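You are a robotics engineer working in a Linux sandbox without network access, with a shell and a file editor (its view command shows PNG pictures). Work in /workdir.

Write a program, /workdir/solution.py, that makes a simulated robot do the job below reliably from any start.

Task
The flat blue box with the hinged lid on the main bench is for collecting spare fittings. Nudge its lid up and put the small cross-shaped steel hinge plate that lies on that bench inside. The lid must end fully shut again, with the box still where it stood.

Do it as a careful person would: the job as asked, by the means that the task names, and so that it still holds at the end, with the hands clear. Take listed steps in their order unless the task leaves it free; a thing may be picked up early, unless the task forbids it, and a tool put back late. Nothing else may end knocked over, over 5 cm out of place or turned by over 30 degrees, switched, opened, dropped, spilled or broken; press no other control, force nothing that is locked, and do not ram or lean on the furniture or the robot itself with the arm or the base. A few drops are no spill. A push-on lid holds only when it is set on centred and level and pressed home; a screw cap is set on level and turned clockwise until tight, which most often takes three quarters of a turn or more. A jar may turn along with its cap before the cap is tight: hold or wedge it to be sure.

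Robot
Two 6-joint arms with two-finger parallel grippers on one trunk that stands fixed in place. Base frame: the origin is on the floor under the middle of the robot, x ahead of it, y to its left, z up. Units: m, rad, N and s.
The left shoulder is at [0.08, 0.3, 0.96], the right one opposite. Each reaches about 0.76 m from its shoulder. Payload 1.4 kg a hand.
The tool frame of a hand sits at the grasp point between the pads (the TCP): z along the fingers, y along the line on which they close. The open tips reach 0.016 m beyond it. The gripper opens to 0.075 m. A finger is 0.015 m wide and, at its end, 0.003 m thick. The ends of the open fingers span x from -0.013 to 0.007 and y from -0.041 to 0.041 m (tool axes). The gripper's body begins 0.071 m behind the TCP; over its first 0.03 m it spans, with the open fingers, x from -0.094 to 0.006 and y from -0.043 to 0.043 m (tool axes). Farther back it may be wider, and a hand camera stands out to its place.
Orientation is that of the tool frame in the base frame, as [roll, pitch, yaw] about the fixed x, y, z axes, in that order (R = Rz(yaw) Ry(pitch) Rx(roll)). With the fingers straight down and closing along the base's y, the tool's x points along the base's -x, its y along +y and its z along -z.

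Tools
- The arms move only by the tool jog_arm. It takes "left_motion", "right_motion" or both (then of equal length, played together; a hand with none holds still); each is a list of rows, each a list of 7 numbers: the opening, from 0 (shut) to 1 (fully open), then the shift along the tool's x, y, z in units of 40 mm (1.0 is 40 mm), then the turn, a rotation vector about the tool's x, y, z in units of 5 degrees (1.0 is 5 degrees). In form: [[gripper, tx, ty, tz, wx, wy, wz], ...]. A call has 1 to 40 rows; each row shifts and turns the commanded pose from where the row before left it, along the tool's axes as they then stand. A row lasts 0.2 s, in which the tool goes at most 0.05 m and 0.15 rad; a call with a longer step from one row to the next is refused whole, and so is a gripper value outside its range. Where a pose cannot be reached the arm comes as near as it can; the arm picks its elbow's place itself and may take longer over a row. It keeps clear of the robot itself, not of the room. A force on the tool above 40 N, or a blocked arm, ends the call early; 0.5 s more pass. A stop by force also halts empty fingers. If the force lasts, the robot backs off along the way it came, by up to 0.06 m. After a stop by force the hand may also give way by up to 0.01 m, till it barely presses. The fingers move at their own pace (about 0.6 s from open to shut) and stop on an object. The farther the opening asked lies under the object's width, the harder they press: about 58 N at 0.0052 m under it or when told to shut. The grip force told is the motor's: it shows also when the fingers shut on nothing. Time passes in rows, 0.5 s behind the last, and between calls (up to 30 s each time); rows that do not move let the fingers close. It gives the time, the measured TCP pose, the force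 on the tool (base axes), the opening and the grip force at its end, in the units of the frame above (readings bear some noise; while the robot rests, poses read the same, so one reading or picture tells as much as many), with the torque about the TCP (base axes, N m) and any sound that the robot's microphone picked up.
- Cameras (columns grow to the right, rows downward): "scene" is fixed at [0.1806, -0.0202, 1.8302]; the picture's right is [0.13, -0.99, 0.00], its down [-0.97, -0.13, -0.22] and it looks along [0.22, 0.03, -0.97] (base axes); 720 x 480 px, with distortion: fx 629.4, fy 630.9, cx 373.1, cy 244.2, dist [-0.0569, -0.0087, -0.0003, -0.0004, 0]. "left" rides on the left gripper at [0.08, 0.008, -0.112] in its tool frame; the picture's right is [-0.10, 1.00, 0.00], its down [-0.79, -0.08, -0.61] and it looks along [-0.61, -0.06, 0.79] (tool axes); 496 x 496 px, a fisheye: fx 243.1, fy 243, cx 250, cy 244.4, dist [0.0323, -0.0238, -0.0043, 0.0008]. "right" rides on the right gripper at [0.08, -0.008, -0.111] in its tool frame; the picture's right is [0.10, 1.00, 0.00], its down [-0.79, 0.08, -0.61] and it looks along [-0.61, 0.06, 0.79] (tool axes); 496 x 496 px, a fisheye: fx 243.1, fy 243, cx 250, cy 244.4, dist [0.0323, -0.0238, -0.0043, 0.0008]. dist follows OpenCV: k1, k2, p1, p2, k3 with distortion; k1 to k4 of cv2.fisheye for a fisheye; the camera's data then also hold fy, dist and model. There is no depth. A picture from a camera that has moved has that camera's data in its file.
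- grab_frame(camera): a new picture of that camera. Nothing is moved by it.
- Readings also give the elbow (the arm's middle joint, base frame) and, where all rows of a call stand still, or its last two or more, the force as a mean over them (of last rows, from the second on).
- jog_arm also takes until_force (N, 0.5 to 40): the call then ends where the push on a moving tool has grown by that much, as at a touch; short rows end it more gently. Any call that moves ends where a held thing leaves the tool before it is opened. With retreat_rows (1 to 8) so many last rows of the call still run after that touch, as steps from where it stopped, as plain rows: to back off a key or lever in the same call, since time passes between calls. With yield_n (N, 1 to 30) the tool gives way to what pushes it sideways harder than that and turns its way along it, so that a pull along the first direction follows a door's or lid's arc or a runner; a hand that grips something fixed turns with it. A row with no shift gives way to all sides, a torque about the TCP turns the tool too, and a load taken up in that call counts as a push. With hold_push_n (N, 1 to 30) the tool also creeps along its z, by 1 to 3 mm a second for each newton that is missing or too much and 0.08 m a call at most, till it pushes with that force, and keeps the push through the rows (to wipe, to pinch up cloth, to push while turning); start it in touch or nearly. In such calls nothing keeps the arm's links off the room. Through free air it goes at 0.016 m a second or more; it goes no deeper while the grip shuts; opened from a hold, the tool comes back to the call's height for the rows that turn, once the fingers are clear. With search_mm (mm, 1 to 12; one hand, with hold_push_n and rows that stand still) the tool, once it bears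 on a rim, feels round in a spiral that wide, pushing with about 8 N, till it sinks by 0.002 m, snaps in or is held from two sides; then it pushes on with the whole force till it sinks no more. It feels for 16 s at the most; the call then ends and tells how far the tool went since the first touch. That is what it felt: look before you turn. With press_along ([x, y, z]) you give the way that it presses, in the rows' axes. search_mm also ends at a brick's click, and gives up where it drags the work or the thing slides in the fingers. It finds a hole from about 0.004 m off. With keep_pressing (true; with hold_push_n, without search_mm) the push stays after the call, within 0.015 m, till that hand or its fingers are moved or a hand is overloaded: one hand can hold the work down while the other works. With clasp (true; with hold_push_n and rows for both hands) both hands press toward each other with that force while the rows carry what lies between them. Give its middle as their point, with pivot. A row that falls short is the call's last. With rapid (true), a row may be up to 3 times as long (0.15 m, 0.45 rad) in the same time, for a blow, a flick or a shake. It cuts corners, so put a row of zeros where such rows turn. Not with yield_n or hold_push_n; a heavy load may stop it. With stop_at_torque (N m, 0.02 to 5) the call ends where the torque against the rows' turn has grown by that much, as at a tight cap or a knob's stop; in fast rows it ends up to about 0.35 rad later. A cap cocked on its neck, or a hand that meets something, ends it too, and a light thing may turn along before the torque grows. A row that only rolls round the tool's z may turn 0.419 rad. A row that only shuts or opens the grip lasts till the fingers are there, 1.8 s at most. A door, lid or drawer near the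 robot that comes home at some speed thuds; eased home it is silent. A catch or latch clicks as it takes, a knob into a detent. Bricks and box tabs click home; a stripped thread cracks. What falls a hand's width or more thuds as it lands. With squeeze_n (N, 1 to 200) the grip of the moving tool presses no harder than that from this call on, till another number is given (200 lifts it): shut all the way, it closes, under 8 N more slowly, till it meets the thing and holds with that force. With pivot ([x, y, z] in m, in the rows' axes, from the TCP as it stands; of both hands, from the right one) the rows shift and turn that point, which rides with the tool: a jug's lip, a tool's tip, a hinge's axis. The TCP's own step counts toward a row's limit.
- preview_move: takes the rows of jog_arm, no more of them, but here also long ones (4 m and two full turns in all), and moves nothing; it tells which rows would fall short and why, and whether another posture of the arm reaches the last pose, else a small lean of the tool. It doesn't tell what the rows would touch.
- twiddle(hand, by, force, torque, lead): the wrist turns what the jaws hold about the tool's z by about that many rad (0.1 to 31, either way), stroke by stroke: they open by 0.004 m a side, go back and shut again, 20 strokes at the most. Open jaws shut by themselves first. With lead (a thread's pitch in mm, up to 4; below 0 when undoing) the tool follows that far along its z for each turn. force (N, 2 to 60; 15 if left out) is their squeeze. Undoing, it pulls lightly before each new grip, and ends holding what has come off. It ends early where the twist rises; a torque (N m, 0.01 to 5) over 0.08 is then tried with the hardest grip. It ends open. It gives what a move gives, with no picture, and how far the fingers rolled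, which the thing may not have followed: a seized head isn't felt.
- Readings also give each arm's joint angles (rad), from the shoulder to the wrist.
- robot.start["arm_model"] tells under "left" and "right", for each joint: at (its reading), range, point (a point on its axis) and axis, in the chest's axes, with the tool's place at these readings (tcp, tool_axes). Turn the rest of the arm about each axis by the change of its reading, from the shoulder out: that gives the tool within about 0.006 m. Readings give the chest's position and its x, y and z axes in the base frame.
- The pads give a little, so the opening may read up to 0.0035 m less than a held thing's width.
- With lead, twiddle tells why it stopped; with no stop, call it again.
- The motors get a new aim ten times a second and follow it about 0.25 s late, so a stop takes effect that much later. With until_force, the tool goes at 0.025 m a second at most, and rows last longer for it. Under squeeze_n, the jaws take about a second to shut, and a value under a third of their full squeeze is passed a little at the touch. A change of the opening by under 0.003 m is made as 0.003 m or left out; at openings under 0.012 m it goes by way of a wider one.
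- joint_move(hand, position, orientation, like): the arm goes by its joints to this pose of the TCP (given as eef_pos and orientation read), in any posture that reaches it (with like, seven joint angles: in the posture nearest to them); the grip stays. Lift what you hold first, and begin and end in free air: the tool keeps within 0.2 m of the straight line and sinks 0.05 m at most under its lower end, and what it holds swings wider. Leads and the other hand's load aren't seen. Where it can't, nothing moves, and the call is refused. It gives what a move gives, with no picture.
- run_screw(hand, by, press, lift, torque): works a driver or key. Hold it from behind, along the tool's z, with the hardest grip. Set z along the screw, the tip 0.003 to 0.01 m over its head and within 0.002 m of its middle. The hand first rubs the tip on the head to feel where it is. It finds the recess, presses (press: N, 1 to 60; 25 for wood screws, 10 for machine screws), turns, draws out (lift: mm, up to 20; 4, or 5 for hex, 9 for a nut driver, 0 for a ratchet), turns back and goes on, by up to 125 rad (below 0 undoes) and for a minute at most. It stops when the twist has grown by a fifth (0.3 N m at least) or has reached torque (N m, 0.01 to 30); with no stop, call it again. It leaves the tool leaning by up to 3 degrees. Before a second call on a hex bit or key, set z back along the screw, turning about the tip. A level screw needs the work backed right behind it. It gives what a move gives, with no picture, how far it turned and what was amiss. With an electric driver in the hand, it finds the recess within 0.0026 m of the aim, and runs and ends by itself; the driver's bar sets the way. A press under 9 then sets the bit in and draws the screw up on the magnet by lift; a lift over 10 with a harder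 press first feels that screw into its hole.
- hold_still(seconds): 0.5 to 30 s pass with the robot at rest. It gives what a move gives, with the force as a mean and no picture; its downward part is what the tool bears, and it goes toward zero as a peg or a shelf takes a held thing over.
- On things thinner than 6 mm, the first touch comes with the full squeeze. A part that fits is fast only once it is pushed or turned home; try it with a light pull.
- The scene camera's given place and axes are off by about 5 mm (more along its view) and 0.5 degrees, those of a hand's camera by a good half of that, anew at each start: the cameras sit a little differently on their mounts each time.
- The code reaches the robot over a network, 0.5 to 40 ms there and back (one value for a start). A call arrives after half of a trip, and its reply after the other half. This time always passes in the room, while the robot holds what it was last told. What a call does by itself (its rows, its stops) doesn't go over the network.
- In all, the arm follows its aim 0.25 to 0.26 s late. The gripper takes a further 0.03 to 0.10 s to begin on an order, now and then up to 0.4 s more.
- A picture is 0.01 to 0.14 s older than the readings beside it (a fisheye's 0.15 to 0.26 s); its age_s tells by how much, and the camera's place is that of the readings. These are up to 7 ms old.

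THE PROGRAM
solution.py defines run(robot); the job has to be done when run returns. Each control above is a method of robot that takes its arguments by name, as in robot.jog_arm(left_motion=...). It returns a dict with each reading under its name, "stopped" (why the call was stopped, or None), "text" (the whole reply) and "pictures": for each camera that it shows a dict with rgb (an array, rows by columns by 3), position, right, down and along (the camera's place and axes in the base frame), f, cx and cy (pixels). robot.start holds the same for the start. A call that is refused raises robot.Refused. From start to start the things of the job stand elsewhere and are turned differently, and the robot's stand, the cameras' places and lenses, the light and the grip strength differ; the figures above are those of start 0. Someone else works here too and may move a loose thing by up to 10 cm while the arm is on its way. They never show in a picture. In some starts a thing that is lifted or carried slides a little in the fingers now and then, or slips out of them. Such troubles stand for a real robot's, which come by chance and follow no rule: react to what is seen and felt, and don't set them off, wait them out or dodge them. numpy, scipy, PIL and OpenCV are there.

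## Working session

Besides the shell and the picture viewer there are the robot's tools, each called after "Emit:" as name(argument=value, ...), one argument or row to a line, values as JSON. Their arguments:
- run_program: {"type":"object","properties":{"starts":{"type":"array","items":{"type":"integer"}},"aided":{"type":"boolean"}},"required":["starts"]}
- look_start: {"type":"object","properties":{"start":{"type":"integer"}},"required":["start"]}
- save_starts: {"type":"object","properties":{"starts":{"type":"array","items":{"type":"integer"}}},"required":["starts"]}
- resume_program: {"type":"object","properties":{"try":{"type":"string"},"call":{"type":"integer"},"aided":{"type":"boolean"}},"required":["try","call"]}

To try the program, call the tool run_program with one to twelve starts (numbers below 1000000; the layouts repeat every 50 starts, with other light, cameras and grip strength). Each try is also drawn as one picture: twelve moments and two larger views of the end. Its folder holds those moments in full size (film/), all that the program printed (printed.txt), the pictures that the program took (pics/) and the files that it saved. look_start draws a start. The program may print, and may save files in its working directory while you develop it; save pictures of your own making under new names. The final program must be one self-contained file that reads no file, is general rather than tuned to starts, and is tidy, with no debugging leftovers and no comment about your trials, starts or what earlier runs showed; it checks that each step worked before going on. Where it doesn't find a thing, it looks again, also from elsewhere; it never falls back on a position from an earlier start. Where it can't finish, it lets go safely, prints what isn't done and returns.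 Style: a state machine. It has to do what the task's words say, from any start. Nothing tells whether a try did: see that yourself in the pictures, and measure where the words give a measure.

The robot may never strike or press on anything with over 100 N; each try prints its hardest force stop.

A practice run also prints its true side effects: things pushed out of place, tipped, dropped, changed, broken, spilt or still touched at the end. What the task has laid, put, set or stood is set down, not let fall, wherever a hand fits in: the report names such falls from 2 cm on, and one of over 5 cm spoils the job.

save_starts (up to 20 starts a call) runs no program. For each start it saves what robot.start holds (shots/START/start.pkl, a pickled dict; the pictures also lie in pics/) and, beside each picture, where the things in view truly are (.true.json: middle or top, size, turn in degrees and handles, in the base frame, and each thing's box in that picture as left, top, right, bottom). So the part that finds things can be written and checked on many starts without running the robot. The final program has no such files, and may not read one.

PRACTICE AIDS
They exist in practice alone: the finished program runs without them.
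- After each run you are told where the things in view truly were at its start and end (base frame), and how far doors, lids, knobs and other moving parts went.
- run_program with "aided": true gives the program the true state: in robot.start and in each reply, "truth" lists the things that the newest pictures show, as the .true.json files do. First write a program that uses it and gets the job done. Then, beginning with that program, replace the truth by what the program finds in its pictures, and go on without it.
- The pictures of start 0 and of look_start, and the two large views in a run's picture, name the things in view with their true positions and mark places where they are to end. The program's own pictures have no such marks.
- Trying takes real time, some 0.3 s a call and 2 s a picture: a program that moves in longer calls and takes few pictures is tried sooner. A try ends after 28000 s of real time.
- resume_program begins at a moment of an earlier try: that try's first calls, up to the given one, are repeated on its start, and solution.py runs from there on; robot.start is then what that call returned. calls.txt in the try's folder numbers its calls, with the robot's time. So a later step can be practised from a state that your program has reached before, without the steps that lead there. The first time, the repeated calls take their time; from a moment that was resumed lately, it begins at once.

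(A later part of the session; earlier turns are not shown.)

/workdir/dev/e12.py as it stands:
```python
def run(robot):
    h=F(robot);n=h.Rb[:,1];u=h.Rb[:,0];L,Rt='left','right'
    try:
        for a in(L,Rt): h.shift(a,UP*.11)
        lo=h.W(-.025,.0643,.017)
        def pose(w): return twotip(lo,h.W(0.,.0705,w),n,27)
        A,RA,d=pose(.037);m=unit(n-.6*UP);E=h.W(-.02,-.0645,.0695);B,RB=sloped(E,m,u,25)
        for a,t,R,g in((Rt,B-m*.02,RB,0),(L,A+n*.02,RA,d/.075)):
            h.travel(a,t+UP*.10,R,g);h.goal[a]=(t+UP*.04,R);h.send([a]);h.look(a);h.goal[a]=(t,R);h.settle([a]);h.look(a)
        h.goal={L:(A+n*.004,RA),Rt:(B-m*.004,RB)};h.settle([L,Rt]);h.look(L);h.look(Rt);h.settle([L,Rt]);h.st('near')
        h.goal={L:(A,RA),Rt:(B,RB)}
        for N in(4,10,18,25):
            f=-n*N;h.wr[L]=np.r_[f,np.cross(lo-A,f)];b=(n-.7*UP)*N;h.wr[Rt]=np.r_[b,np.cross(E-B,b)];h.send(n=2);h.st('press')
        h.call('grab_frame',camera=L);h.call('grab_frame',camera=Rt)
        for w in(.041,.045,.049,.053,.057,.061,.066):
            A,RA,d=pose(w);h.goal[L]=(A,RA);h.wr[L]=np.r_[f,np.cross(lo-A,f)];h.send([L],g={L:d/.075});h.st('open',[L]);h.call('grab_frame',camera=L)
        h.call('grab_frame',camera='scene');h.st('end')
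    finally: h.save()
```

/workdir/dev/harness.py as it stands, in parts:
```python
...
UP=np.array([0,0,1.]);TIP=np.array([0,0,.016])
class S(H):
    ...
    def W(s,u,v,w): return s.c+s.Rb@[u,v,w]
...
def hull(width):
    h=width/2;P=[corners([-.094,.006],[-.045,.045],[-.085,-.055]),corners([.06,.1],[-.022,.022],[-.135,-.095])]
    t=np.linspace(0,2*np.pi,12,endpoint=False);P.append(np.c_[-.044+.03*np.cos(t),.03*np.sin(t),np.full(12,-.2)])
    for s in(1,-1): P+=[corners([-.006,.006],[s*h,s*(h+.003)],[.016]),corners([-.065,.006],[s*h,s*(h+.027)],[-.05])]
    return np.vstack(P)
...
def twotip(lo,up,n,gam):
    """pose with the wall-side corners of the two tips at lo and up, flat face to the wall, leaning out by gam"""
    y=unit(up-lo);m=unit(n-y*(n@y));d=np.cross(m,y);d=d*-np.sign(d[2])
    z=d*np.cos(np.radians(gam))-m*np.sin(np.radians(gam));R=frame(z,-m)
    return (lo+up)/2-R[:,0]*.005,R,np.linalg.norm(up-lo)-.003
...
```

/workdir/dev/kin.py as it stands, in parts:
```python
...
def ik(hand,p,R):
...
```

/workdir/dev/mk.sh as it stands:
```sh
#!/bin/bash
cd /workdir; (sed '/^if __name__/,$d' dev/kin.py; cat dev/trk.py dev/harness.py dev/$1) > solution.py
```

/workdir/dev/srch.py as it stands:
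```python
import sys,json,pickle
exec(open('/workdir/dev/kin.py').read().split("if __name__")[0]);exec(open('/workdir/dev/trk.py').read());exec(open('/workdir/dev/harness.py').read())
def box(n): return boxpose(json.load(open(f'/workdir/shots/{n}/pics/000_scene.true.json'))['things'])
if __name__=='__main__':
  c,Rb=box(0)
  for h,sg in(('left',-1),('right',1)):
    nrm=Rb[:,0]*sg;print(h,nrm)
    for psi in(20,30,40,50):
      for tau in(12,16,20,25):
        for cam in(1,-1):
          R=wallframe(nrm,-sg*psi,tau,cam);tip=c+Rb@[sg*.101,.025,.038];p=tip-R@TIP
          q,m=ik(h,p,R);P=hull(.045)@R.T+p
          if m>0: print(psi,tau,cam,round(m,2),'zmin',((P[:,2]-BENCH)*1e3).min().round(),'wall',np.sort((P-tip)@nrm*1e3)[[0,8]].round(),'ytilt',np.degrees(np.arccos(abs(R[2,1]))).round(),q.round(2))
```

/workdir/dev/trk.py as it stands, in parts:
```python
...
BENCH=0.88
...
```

```bash
cd /workdir; python - <<'EOF'
s=open('dev/e12.py').read()
s=s.replace("lo=h.W(-.025,.0643,.017)","lo=h.W(-.028,.0647,.020)").replace("h.W(0.,.0705,w),n,27)","h.W(0.008,.070,w),n,26)")
s=s.replace("for N in(4,10,18,25)","for N in(4,10,18,28)").replace("for w in(.041,.045,.049,.053,.057,.061,.066)","for w in(.040,.043,.046,.049,.052,.055,.058,.061)").replace("b=(n-.7*UP)*N","b=(n-.6*UP)*N")
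open('dev/e12.py','w').write(s)
EOF
dev/mk.sh e12.py; cd dev; cat > t1.py <<'EOF'
from srch import *
c,Rb=box(38);n=Rb[:,1];W=lambda *a:c+Rb@np.array(a);u=Rb[:,0]
for wu in(.037,.05,.061):
   tip,R,d=twotip(W(-.028,.0647,.02),W(.008,.07,wu),n,26);p=tip-R@TIP
   q,m=ik('left',p,R);P=hull(d)@R.T+p
   print(wu,round(d,3),round(m,2),q.round(2),'zmin',np.sort((P[:,2]-BENCH)*1e3)[:4].round())
EOF
python t1.py
```

```text
0.037 0.037 0.53 [0.15 0.47 1.73 0.52 1.04 1.53] zmin [14. 16. 20. 21.]
0.05 0.044 0.53 [0.13 0.38 1.98 0.12 0.99 1.52] zmin [13. 15. 17. 19.]
0.061 0.052 0.54 [ 0.12  0.35  2.11 -0.14  0.96  1.52] zmin [12. 13. 15. 17.]
```

Emit:
run_program(
  starts=[38],
  aided=true,
)

```text
start 38: the program ran to its end; ended at 38 s after 51 calls; force stops 0; side effects: lunch box is still touched; lunch box lid is still touched; picture: runs/023_start38/film.png
truly, at the start (base frame, m): hinge plate middle [0.505, 0.274, 0.884], turned -70.0 degrees; lunch box top [0.479, 0.034, 0.884], turned 161.0 degrees; round knob middle [0.535, -0.238, 0.892], turned 90.0 degrees; lunch box middle [0.479, 0.034, 0.901], turned 161.0 degrees; lunch box lid middle [0.48, 0.037, 0.947], turned to -0.0 degrees (shut 0.0, open 105.0); filled trim board middle [0.7, -0.35, 0.889], turned -88.0 degrees; freshly glued block middle [0.41, 0.69, 0.905], turned -88.0 degrees; freshly glued block middle [0.47, 0.69, 0.905], turned -90.0 degrees; dark pine sample middle [0.575, 0.64, 0.89], turned -87.0 degrees; middle runner screw middle [0.74, 0.35, 0.91], slid to 0.0 (shut 0.0, open 0.014); right runner screw middle [0.74, 0.24, 0.896], slid to 0.014 (shut 0.0, open 0.014); mitred return piece middle [0.67, -0.55, 0.889], turned -90.0 degrees
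truly, at the end (base frame, m): lunch box middle [0.478, 0.03, 0.902], turned 162.0 degrees; lunch box lid middle [0.479, 0.031, 0.953], turned to 4.4 degrees (shut 0.0, open 105.0); round knob middle [0.535, -0.238, 0.892], turned 90.0 degrees; right runner screw middle [0.74, 0.24, 0.896], slid to 0.014 (shut 0.0, open 0.014); marked drawer front middle [0.74, -0.03, 0.901], turned -90.0 degrees; middle runner screw middle [0.74, 0.35, 0.91], slid to 0.0 (shut 0.0, open 0.014); filled trim board middle [0.7, -0.35, 0.889], turned -88.0 degrees; left runner screw middle [0.74, 0.46, 0.91], slid to 0.0 (shut 0.0, open 0.014)
truly, parts that move: lunch box lid turns from 0 (shut) to 105 (open) degrees: -0 at the start, -0 to 4.4 on the way, 4.4 at the end; middle runner screw slides from 0 (shut) to 14 (open) mm: 0 at the start, 0 to 0 on the way, 0 at the end; right runner screw slides from 0 (shut) to 14 (open) mm: 14 at the start, 14 to 14 on the way, 14 at the end; left runner screw slides from 0 (shut) to 14 (open) mm: 0 at the start, 0 to 0 on the way, 0 at the end
2.3] [-2.8 -0.7  2.1  0. ] 1.0 tip [ -6.1 -96.8  98.7]
look right [ 1.   3.5 -0.7] [-3.8 -1.3  2.   0. ] 0.54 tip [ -9.  -96.6  56.3]
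travel left low 0.085
look left [ 6.1  4.9 -7.2] [-0.6  7.6  3.2  0. ] 1.0 tip [ -4.9 100.2  63.7]
look left [ 6.2  2.  -9.8] [0.1 8.  3.1 0. ] 0.97 tip [-9.5 89.9 23.7]
look left [ 7.5  3.7 -9. ] [ 0.7  8.1  3.  -0. ] 0.98 tip [-9.8 78.3 26.3]
look right [ 3.3  0.9 -1.1] [-3.5 -1.3  2.1  0. ] 0.53 tip [ -5.8 -86.9  49.2]
near 28 lid [-0.0] ([0.0, 0.0, 21.0], 161.0, 0) | l [-9.6 76.5 26. ] rot[0.2 0.3 0.1] w37 g0.1 F[ 5.  1. -0.] | r [ -8.1 -84.8  51.8] rot[ 0.  -0.2 -0.2] w0 g43.7 F[-0. -1. -3.] 
press 29 lid [-0.0] ([-0.0, -2.0, 22.0], 161.0, 0) | l [-12.6  68.5  24.5] rot[-0.9  0.4 -0.2] w37 g0.0 F[ 3.  4. -2.] | r [-10.5 -76.9  53.1] rot[1.  0.6 0.3] w0 g43.4 F[-3. -9. -2.] 
press 30 lid [-0.0] ([0.0, -3.0, 22.0], 162.0, 0) | l [-13.9  65.1  23. ] rot[-1.2  0.6 -0.4] w37 g0.0 F[-1.  8. -1.] | r [-11.3 -75.9  52.8] rot[1.  0.5 0.3] w0 g43.4 F[ -3. -12.   3.] 
press 31 lid [-0.0] ([0.0, -3.0, 22.0], 163.0, 0) | l [-15.7  60.9  22.8] rot[-1.4  0.9 -0.9] w37 g0.2 F[ 1. 15. -3.] | r [-11.3 -75.1  52.6] rot[1.  0.2 0.3] w0 g44.2 F[  3. -10.  10.] 
press 32 lid [-0.0] ([0.0, -3.0, 22.0], 163.0, 0) | l [-18.8  55.9  20.4] rot[-2.   1.4 -1.5] w37 g0.1 F[ 1. 25. -2.] | r [-12.9 -72.7  52.1] rot[1.2 0.3 0.4] w0 g43.9 F[ -1. -27.  11.] 
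open 35 lid [-0.0] ([0.0, -3.0, 22.0], 163.0, 0) | l [-18.4  55.4  17.9] rot[-1.5  2.2 -1.1] w37 g0.0 F[ 5. 25. -3.] 
open 37 lid [-0.0] ([0.0, -3.0, 22.0], 163.0, 0) | l [-16.   55.5  20.5] rot[-0.9  1.9 -1.2] w40 g0.0 F[ 6. 23. -3.] 
open 39 lid [-0.0] ([0.0, -3.0, 22.0], 163.0, 0) | l [-14.3  55.8  22.4] rot[-0.5  1.8 -0.9] w43 g0.1 F[ 4. 21. -2.] 
open 41 lid [-0.0] ([0.0, -3.0, 22.0], 163.0, 0) | l [-14.5  56.1  24.1] rot[-0.4  2.4 -0.5] w42 g0.0 F[ 5. 23. -2.] 
open 43 lid [0.0] ([-1.0, -3.0, 23.0], 163.0, 1) | l [-14.8  56.2  26.1] rot[-0.   2.9 -0.2] w44 g0.1 F[ 3. 21.  3.] 
open 45 lid [0.2] ([-1.0, -3.0, 23.0], 163.0, 2) | l [-15.5  56.3  28.3] rot[0.1 3.7 0.1] w45 g0.1 F[ 1. 21.  3.] 
open 47 lid [3.1] ([1.0, -4.0, 22.0], 162.0, 0) | l [-14.9  56.9  31.1] rot[0.  4.2 0.5] w48 g0.1 F[-1. 19.  6.] 
open 49 lid [4.4] ([0.0, -4.0, 22.0], 162.0, 0) | l [-15.6  57.1  33.5] rot[0.1 4.2 0.8] w51 g0.0 F[-4. 20.  7.] 
end 51 lid [4.4] ([0.0, -4.0, 22.0], 162.0, 0) | l [-15.6  57.1  33.5] rot[0.1 4.2 0.8] w51 g0.0 F[-4. 20.  7.] | r [-11.9 -75.9  52.4] rot[ 0.4 -0.1  0.2] w0 g43.8 F[ -0. -24.  14.]
```

```bash
cd /workdir; ls; ls dev runs; cat dev/mk.sh; wc -l dev/*.py
```

```text
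dev
pics
runs
shots
solution.py
start0
dev:
an.py
c.png
crops.py
e1.py
e10.py
e11.py
e12.py
e13.py
e2.py
e3.py
e4.py
e5.py
e6.py
e7.py
e8.py
e9.py
fr.py
grip.py
harness.py
kin.py
kin0.py
m0.png
m1.png
m2.png
m3.png
m4.png
mk.sh
mont.py
p.png
shape.py
shape2.py
srch.py
stat1.py
stiff.py
stiff2.py
summary.py
t1.py
tips.py
trk.py
vis0.py

runs:
004_start22
005_start22
006_start22
007_start22
007_start48
008_start48
009_start48
010_start48
011_start0
012_start48
013_start48
014_start48
015_start22
016_start22
017_start38
018_start38
019_start48
020_start38
021_start38
022_start38
023_start38
#!/bin/bash
cd /workdir; (sed '/^if __name__/,$d' dev/kin.py; cat dev/trk.py dev/harness.py dev/$1) > solution.py
   14 dev/an.py
   18 dev/crops.py
   22 dev/e1.py
   17 dev/e10.py
   17 dev/e11.py
   18 dev/e12.py
   16 dev/e13.py
   26 dev/e2.py
   23 dev/e3.py
   16 dev/e4.py
   11 dev/e5.py
   10 dev/e6.py
   15 dev/e7.py
   22 dev/e8.py
   13 dev/e9.py
   12 dev/fr.py
   18 dev/grip.py
  157 dev/harness.py
   35 dev/kin.py
   17 dev/kin0.py
   13 dev/mont.py
   97 dev/shape.py
   34 dev/shape2.py
   13 dev/srch.py
   10 dev/stat1.py
   14 dev/stiff.py
   17 dev/stiff2.py
   20 dev/summary.py
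    6 dev/t1.py
   16 dev/tips.py
  167 dev/trk.py
   34 dev/vis0.py
  938 total
```

```bash
cd /workdir; cat dev/kin.py; cat dev/harness.py; cat dev/e12.py
```

```text
import numpy as np
from scipy.spatial.transform import Rotation as Rot
def rx(a): c,s=np.cos(a),np.sin(a); return np.array([[1,0,0],[0,c,-s],[0,s,c]])
def ry(a): c,s=np.cos(a),np.sin(a); return np.array([[c,0,s],[0,1,0],[-s,0,c]])
def rz(a): c,s=np.cos(a),np.sin(a); return np.array([[c,-s,0],[s,c,0],[0,0,1]])
R0=np.diag([-1.,1,-1])
LO=np.array([-2.583,-1.536,0.035,-1.536,0.035,-2.059]);HI=np.array([3.019,2.059,3.054,1.536,3.107,2.059])
L1=0.264;L2=np.hypot(.245,.06);A2=np.arctan2(.06,.245);L3=0.074;WT=np.array([0.044,0,0.1663])
def wrap(a): return (a+np.pi)%(2*np.pi)-np.pi
def fk(hand,q):
    s=1 if hand=='right' else -1
    b=np.array([0.06,-0.3*s,0.96]);Z=rz(s*q[0])
    sh=b+Z@[0.02,0,0];el=sh+Z@ry(q[1])@[0,0,L1]
    j5=el+Z@ry(q[1]+q[2]-np.pi/2)@[.245,0,.06]
    P=Z@ry(q[1]+q[2]+q[3]-np.pi);w=j5+P@[0,0,-L3]
    R=P@rx(-s*(q[4]-np.pi/2))@rz(-s*q[5])@R0
    return w+R@WT,R,(sh,el,j5,w)
def ik(hand,p,R):
    s=1 if hand=='right' else -1
    w=p-R@WT-np.array([0.06,-0.3*s,0.96]);yaw=np.arctan2(w[1],w[0])
    M=rz(-yaw)@R@R0
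    a6=np.arcsin(np.clip(-M[1,2],-1,1));ph=np.arctan2(M[0,2],M[2,2]);a7=np.arctan2(M[1,0],M[1,1])
    r=np.hypot(w[0],w[1])-0.02+L3*np.sin(ph);h=w[2]+L3*np.cos(ph)
    D=np.hypot(r,h);c=(D*D-L1*L1-L2*L2)/(2*L1*L2)
    if abs(c)>1: return None,-(D-L1-L2)*5
    e=np.arccos(c);q2=np.arctan2(r,h)-np.arctan2(L2*np.sin(e),L1+L2*c);q4=e+A2
    q=np.array([s*yaw,q2,q4,wrap(ph+np.pi-q2-q4),np.pi/2-s*a6,-s*a7])
    return q,min((q-LO).min(),(HI-q).min(),e)
if __name__=='__main__':
    import pickle
    d=pickle.load(open('shots/1/start.pkl','rb'))
    for h in('left','right'):
        q=np.delete(d[h+'_joint angles'],2);p,R,_=fk(h,q)
        print(p,d[h+'_eef_pos'],Rot.from_matrix(R).as_euler('xyz'),d[h+'_orientation'],ik(h,p,R),q)
        q=np.array([.3,.5,1.7,.4,1.1,-.8]);p,R,_=fk(h,q);print(ik(h,p,R))
import pickle, time
np.set_printoptions(precision=4,suppress=True,linewidth=200)
class H:
    def __init__(s,robot):
        s.r=robot;s.last=robot.start;s.log=[('start',{},robot.start)]
        s.cmd={h:s.pose(h) for h in('left','right')};s.g={h:min(1,robot.start[h+'_gripper_width']/0.075) for h in('left','right')}
    def pose(s,h): return np.array(s.last[h+'_eef_pos']),Rot.from_euler('xyz',s.last[h+'_orientation']).as_matrix()
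    def call(s,name,**k):
        o=getattr(s.r,name)(**k);s.log.append((name,k,o))
        if 'left_eef_pos' in o: s.last=o
        return o
    def save(s): pickle.dump(s.log,open('log.pkl','wb'))
    def rows(s,h,way,g=None,step=0.03,turn=0.12):
        p,R=s.cmd[h];out=[]
        if g is not None: s.g[h]=g
        for p1,R1 in way:
            p1=np.array(p1,float)
            rv=Rot.from_matrix(R.T@R1).as_rotvec()
            n=int(max(1,np.ceil(np.linalg.norm(p1-p)/step),np.ceil(np.linalg.norm(rv)/turn)))
            dp=(p1-p)/n
            for i in range(n):
                out.append([s.g[h],*(R.T@dp/0.04),*(rv/n/np.radians(5))]);R=R@Rot.from_rotvec(rv/n).as_matrix()
            p=p1
        s.cmd[h]=(p,R)
        return [[float(x) for x in r] for r in out]
    def go(s,h,way,g=None,step=0.03,turn=0.12,tail=0,**k):
        rows=s.rows(h,way,g,step,turn)+[[s.g[h],0,0,0,0,0,0]]*tail
        for i in range(0,len(rows),40):
            o=s.call('jog_arm',**{h+'_motion':rows[i:i+40]},**k)
            if o['stopped']: break
        s.rep(h,o);return o
    def jm(s,h,p,R):
        o=s.call('joint_move',hand=h,position=[float(x) for x in p],orientation=[float(x) for x in Rot.from_matrix(R).as_euler('xyz')])
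        s.cmd[h]=(np.array(p,float),R);s.rep(h,o);return o
    def rep(s,h,o):
        p,R=s.pose(h);pc,Rc=s.cmd[h]
        print(len(s.log)-1,h,'t',o['time_s'],'p',p,'err mm',((p-pc)*1e3).round(1),'deg',np.degrees(Rot.from_matrix(R@Rc.T).as_rotvec()).round(1),'F',o[h+'_ft_force'],'w',o[h+'_gripper_width'],'stop',o['stopped'],list(o.get('pictures',{})),s.lid(o))
    def lid(s,o):
        t=o.get('truth')
        if not t: return ''
        if isinstance(t,dict): t=t.get('things',t)
        try: return [(x.get('now'),) if x['name']=='lunch box lid' else (x['centre'],x['yaw'],x['tilt']) for x in t if x['name'].startswith('lunch') and 'centre' in x]
        except Exception as e: return str(t)[:300]
    def thing(s,name,o=None):
        t=(o or s.r.start)['truth']
        return [x for x in t if x['name']==name and 'centre' in x][0]
def frame(z,x):
    z=np.array(z,float);z/=np.linalg.norm(z);x=np.array(x,float);x=x-z*(x@z);x/=np.linalg.norm(x)
    return np.c_[x,np.cross(z,x),z]
UP=np.array([0,0,1.]);TIP=np.array([0,0,.016])
class S(H):
    def __init__(s,robot):
        H.__init__(s,robot);s.err={h:np.zeros(6) for h in('left','right')};s.c,s.Rb=boxpose(robot.start['truth']);s.k=0;s.quiet=True
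        s.mount={h:mount_shift(robot.start['pictures'][h],robot.start,h) if robot.start['time_s']==0 else None for h in('left','right')}
    def rep(s,h,o):
        if not s.quiet or o['stopped']: H.rep(s,h,o)
    def W(s,u,v,w): return s.c+s.Rb@[u,v,w]
    def look(s,h,ang=0.,free=False):
        o=s.call('grab_frame',camera=h);v=handview(o['pictures'][h],s.last,h,s.c,s.Rb,ang,s.mount[h])
        sg=SG_HAND.copy();sg[6]=.3 if free else 1e-4
        x=v.fit(np.r_[s.err[h],ang],sg);s.err[h]=x[:6];s.k+=1;cv2.imwrite(f'fit{s.k:02d}_{h}.png',draw(v,x))
        print('look',h,(x[:3]*1e3).round(1),np.degrees(x[3:]).round(1),round(v.good,2),'tip',s.tipbox(h))
    def true(s,h):
        p,R=s.pose(h);return p+s.err[h][:3],rotv(s.err[h][3:])@R
    def tipbox(s,h):
        p,R=s.true(h);return (s.Rb.T@(p+R@TIP-s.c)*1e3).round(1)
    def read_for(s,h,tip,R): return tip-R@TIP-s.err[h][:3],rotv(-s.err[h][3:])@R
    def servo(s,h,tip,R,tol=.0015,n=6,**k):
        p,Rr=s.read_for(h,tip,R);s.go(h,[(p,Rr)],**k)
        for i in range(n):
            pm,Rm=s.pose(h);pc,Rc=s.cmd[h]
            if np.linalg.norm(p-pm)<tol: break
            s.go(h,[(pc+(p-pm),Rr@Rm.T@Rc)])
    def shift(s,h,d,**k):
        p,R=s.cmd[h];return s.go(h,[(p+d,R)],**k)
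    def state(s,tag=''):
        o=s.last;t=[x for x in o['truth'] if x['name'].startswith('lunch') and 'centre' in x]
        a=[x['now'] for x in t if 'now' in x];b=[((s.Rb.T@(x['centre']-s.c)*1e3).round(0).tolist(),x['yaw'],x['tilt']) for x in t if 'yaw' in x]
        snd=[l for l in o['text'].split('\n') if 'sound' in l or 'heard' in l or 'click' in l]
        print(tag,len(s.log)-1,'lid',a,b,*[f"{h[0]} {s.tipbox(h)} lag{(s.Rb.T@(s.cmd[h][0]-s.pose(h)[0])*1e3).round(0)} w{o[h+'_gripper_width']} g{o[h+'_grasp_force']} F{(s.Rb.T@o[h+'_ft_force']).round(0)}" for h in('left','right')],snd or '')
def aim(nrm,psi,tau,cam):
    """fingers toward a wall with outward normal nrm, swung by psi, tilted down by tau, closing upright, camera on side cam"""
    z=rotv([0,0,np.radians(psi)])@(-nrm)*np.cos(np.radians(tau))-UP*np.sin(np.radians(tau))
    return frame(z,cam*np.cross(UP,z))
KJ=np.array([78,74,76,13,12,11.])
def jacobian(h,q):
    p,R,_=fk(h,q);o=[]
    for e in np.eye(6):
        p1,R1,_=fk(h,q+1e-6*e);o.append(np.r_[p1-p,Rot.from_matrix(R1@R.T).as_rotvec()]/1e-6)
    return np.array(o).T
def wallframe(nrm,psi,tau,cam,lead=0.):
    """closing line lies in the wall (leaning out at the top by lead)"""
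    z=rotv([0,0,np.radians(psi)])@(-nrm)*np.cos(np.radians(tau))-UP*np.sin(np.radians(tau))
    m=nrm*np.cos(np.radians(lead))-UP*np.sin(np.radians(lead));y=unit(np.cross(m,z));x=np.cross(y,z)
    if x@np.cross(UP,z)*cam<0: x=-x
    return frame(z,x)
def hull(width):
    h=width/2;P=[corners([-.094,.006],[-.045,.045],[-.085,-.055]),corners([.06,.1],[-.022,.022],[-.135,-.095])]
    t=np.linspace(0,2*np.pi,12,endpoint=False);P.append(np.c_[-.044+.03*np.cos(t),.03*np.sin(t),np.full(12,-.2)])
    for s in(1,-1): P+=[corners([-.006,.006],[s*h,s*(h+.003)],[.016]),corners([-.065,.006],[s*h,s*(h+.027)],[-.05])]
    return np.vstack(P)
class F(S):
    def __init__(s,robot):
        S.__init__(s,robot);s.goal={};s.bias={h:np.zeros(6) for h in('left','right')};s.wr={h:np.zeros(6) for h in('left','right')}
    def q(s,h): return np.delete(s.last[h+'_joint angles'],2)
    def qdes(s,h):
        tip,R=s.goal[h];q,m=ik(h,*s.read_for(h,tip,R));assert q is not None,(h,m)
        return q
    def qcmd(s,h):
        q=s.qdes(h);R=s.goal[h][1];w=s.wr[h].copy();w[3:]+=np.cross(R@TIP,w[:3])
        return q+s.bias[h]+jacobian(h,q).T@w/KJ
    def send(s,hands=('left','right'),n=1,g={},tail=0,step=.03,**k):
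        C={h:fk(h,s.qcmd(h))[:2] for h in hands}
        for h in hands:
            n=max(n,int(np.ceil(np.linalg.norm(C[h][0]-s.cmd[h][0])/step)),int(np.ceil(Rot.from_matrix(C[h][1]@s.cmd[h][1].T).magnitude()/.12)))
        M={}
        for h in hands:
            (p0,R0),(p1,R1)=s.cmd[h],C[h];rv=Rot.from_matrix(R0.T@R1).as_rotvec();g0=s.g[h];g1=g.get(h,g0);rows=[]
            for i in range(1,n+1): rows+=s.rows(h,[(p0+(p1-p0)*i/n,R0@rotv(rv*i/n))],g0+(g1-g0)*i/n,1,1)
            M[h+'_motion']=rows+[[float(g1),0,0,0,0,0,0]]*tail
        o=s.call('jog_arm',**M,**k)
        if o['stopped'] or 'short' in o['text']: print('!!',o['stopped'],o['text'][:300])
        return o
    def settle(s,hands,tol=.0012,n=5,**k):
        s.send(hands,**k)
        for i in range(n):
            todo=[]
            for h in hands:
                e=s.qdes(h)-s.q(h);d=jacobian(h,s.q(h))@e
                if np.linalg.norm(d[:3])>tol or np.linalg.norm(d[3:])>.012: s.bias[h]=np.clip(s.bias[h]+e,-.06,.06);todo.append(h)
            if not todo: break
            s.send(todo)
    def force(s,h):
        q=s.q(h);qc=ik(h,*s.cmd[h])[0];w=np.linalg.solve(jacobian(h,q).T,KJ*(qc-q));return w
    def st(s,tag='',hands=('left','right')):
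        o=s.last;t=[x for x in o['truth'] if x['name'].startswith('lunch') and 'centre' in x]
        a=[x['now'] for x in t if 'now' in x];b=[((s.Rb.T@(x['centre']-s.c)*1e3).round(0).tolist(),x['yaw'],x['tilt']) for x in t if 'yaw' in x]
        snd=[l for l in o['text'].split('\n') if 'sound' in l or 'heard' in l or 'click' in l]
        print(tag,len(s.log)-1,'lid',a,*b,*[f"| {h[0]} {s.tipbox(h)} rot{np.degrees(s.Rb.T@Rot.from_matrix(s.true(h)[1]@s.goal[h][1].T).as_rotvec()).round(1)} w{o[h+'_gripper_width']*1e3:.0f} g{o[h+'_grasp_force']} F{(s.Rb.T@o[h+'_ft_force']).round(0)}" for h in hands],snd or '')
def twotip(lo,up,n,gam):
    """pose with the wall-side corners of the two tips at lo and up, flat face to the wall, leaning out by gam"""
    y=unit(up-lo);m=unit(n-y*(n@y));d=np.cross(m,y);d=d*-np.sign(d[2])
    z=d*np.cos(np.radians(gam))-m*np.sin(np.radians(gam));R=frame(z,-m)
    return (lo+up)/2-R[:,0]*.005,R,np.linalg.norm(up-lo)-.003
def steep(n,t,gam,beta):
    g,b=np.radians([gam,beta]);z=-n*np.sin(g)+np.cos(g)*(t*np.sin(b)-UP*np.cos(b));return frame(z,-n)
def travel(s,h,tip,R,g=None):
    q0=ik(h,*s.cmd[h])[0];q1,m=ik(h,*s.read_for(h,tip,R));assert m>0,m
    n=int(np.ceil(abs(q1-q0).max()/.1))+1;way=[fk(h,q0+(q1-q0)*i/n)[:2] for i in range(1,n+1)]
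    print('travel',h,'low',round(min((hull(.075)@R.T+p)[:,2].min() for p,R in way)-BENCH,3))
    s.go(h,way,g=g,step=.045,turn=.14);s.goal[h]=(tip,R)
F.travel=travel
SLOPE=np.array([-.0225,0,-.001])
def sloped(pt,m,t,beta):
    """sloped face on pt, pressing along m; fingers swung by beta toward t"""
    d=np.cross(m,t);d=d*-np.sign(d[2]);d=d*np.cos(np.radians(beta))+t*np.sin(np.radians(beta))
    R=frame(m+d,d-m);return pt+R@(TIP-SLOPE),R
def run(robot):
    h=F(robot);n=h.Rb[:,1];u=h.Rb[:,0];L,Rt='left','right'
    try:
        for a in(L,Rt): h.shift(a,UP*.11)
        lo=h.W(-.028,.0647,.020)
        def pose(w): return twotip(lo,h.W(0.008,.070,w),n,26)
        A,RA,d=pose(.037);m=unit(n-.6*UP);E=h.W(-.02,-.0645,.0695);B,RB=sloped(E,m,u,25)
        for a,t,R,g in((Rt,B-m*.02,RB,0),(L,A+n*.02,RA,d/.075)):
            h.travel(a,t+UP*.10,R,g);h.goal[a]=(t+UP*.04,R);h.send([a]);h.look(a);h.goal[a]=(t,R);h.settle([a]);h.look(a)
        h.goal={L:(A+n*.004,RA),Rt:(B-m*.004,RB)};h.settle([L,Rt]);h.look(L);h.look(Rt);h.settle([L,Rt]);h.st('near')
        h.goal={L:(A,RA),Rt:(B,RB)}
        for N in(4,10,18,28):
            f=-n*N;h.wr[L]=np.r_[f,np.cross(lo-A,f)];b=(n-.6*UP)*N;h.wr[Rt]=np.r_[b,np.cross(E-B,b)];h.send(n=2);h.st('press')
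        h.call('grab_frame',camera=L);h.call('grab_frame',camera=Rt)
        for w in(.040,.043,.046,.049,.052,.055,.058,.061):
            A,RA,d=pose(w);h.goal[L]=(A,RA);h.wr[L]=np.r_[f,np.cross(lo-A,f)];h.send([L],g={L:d/.075});h.st('open',[L]);h.call('grab_frame',camera=L)
        h.call('grab_frame',camera='scene');h.st('end')
    finally: h.save()
```

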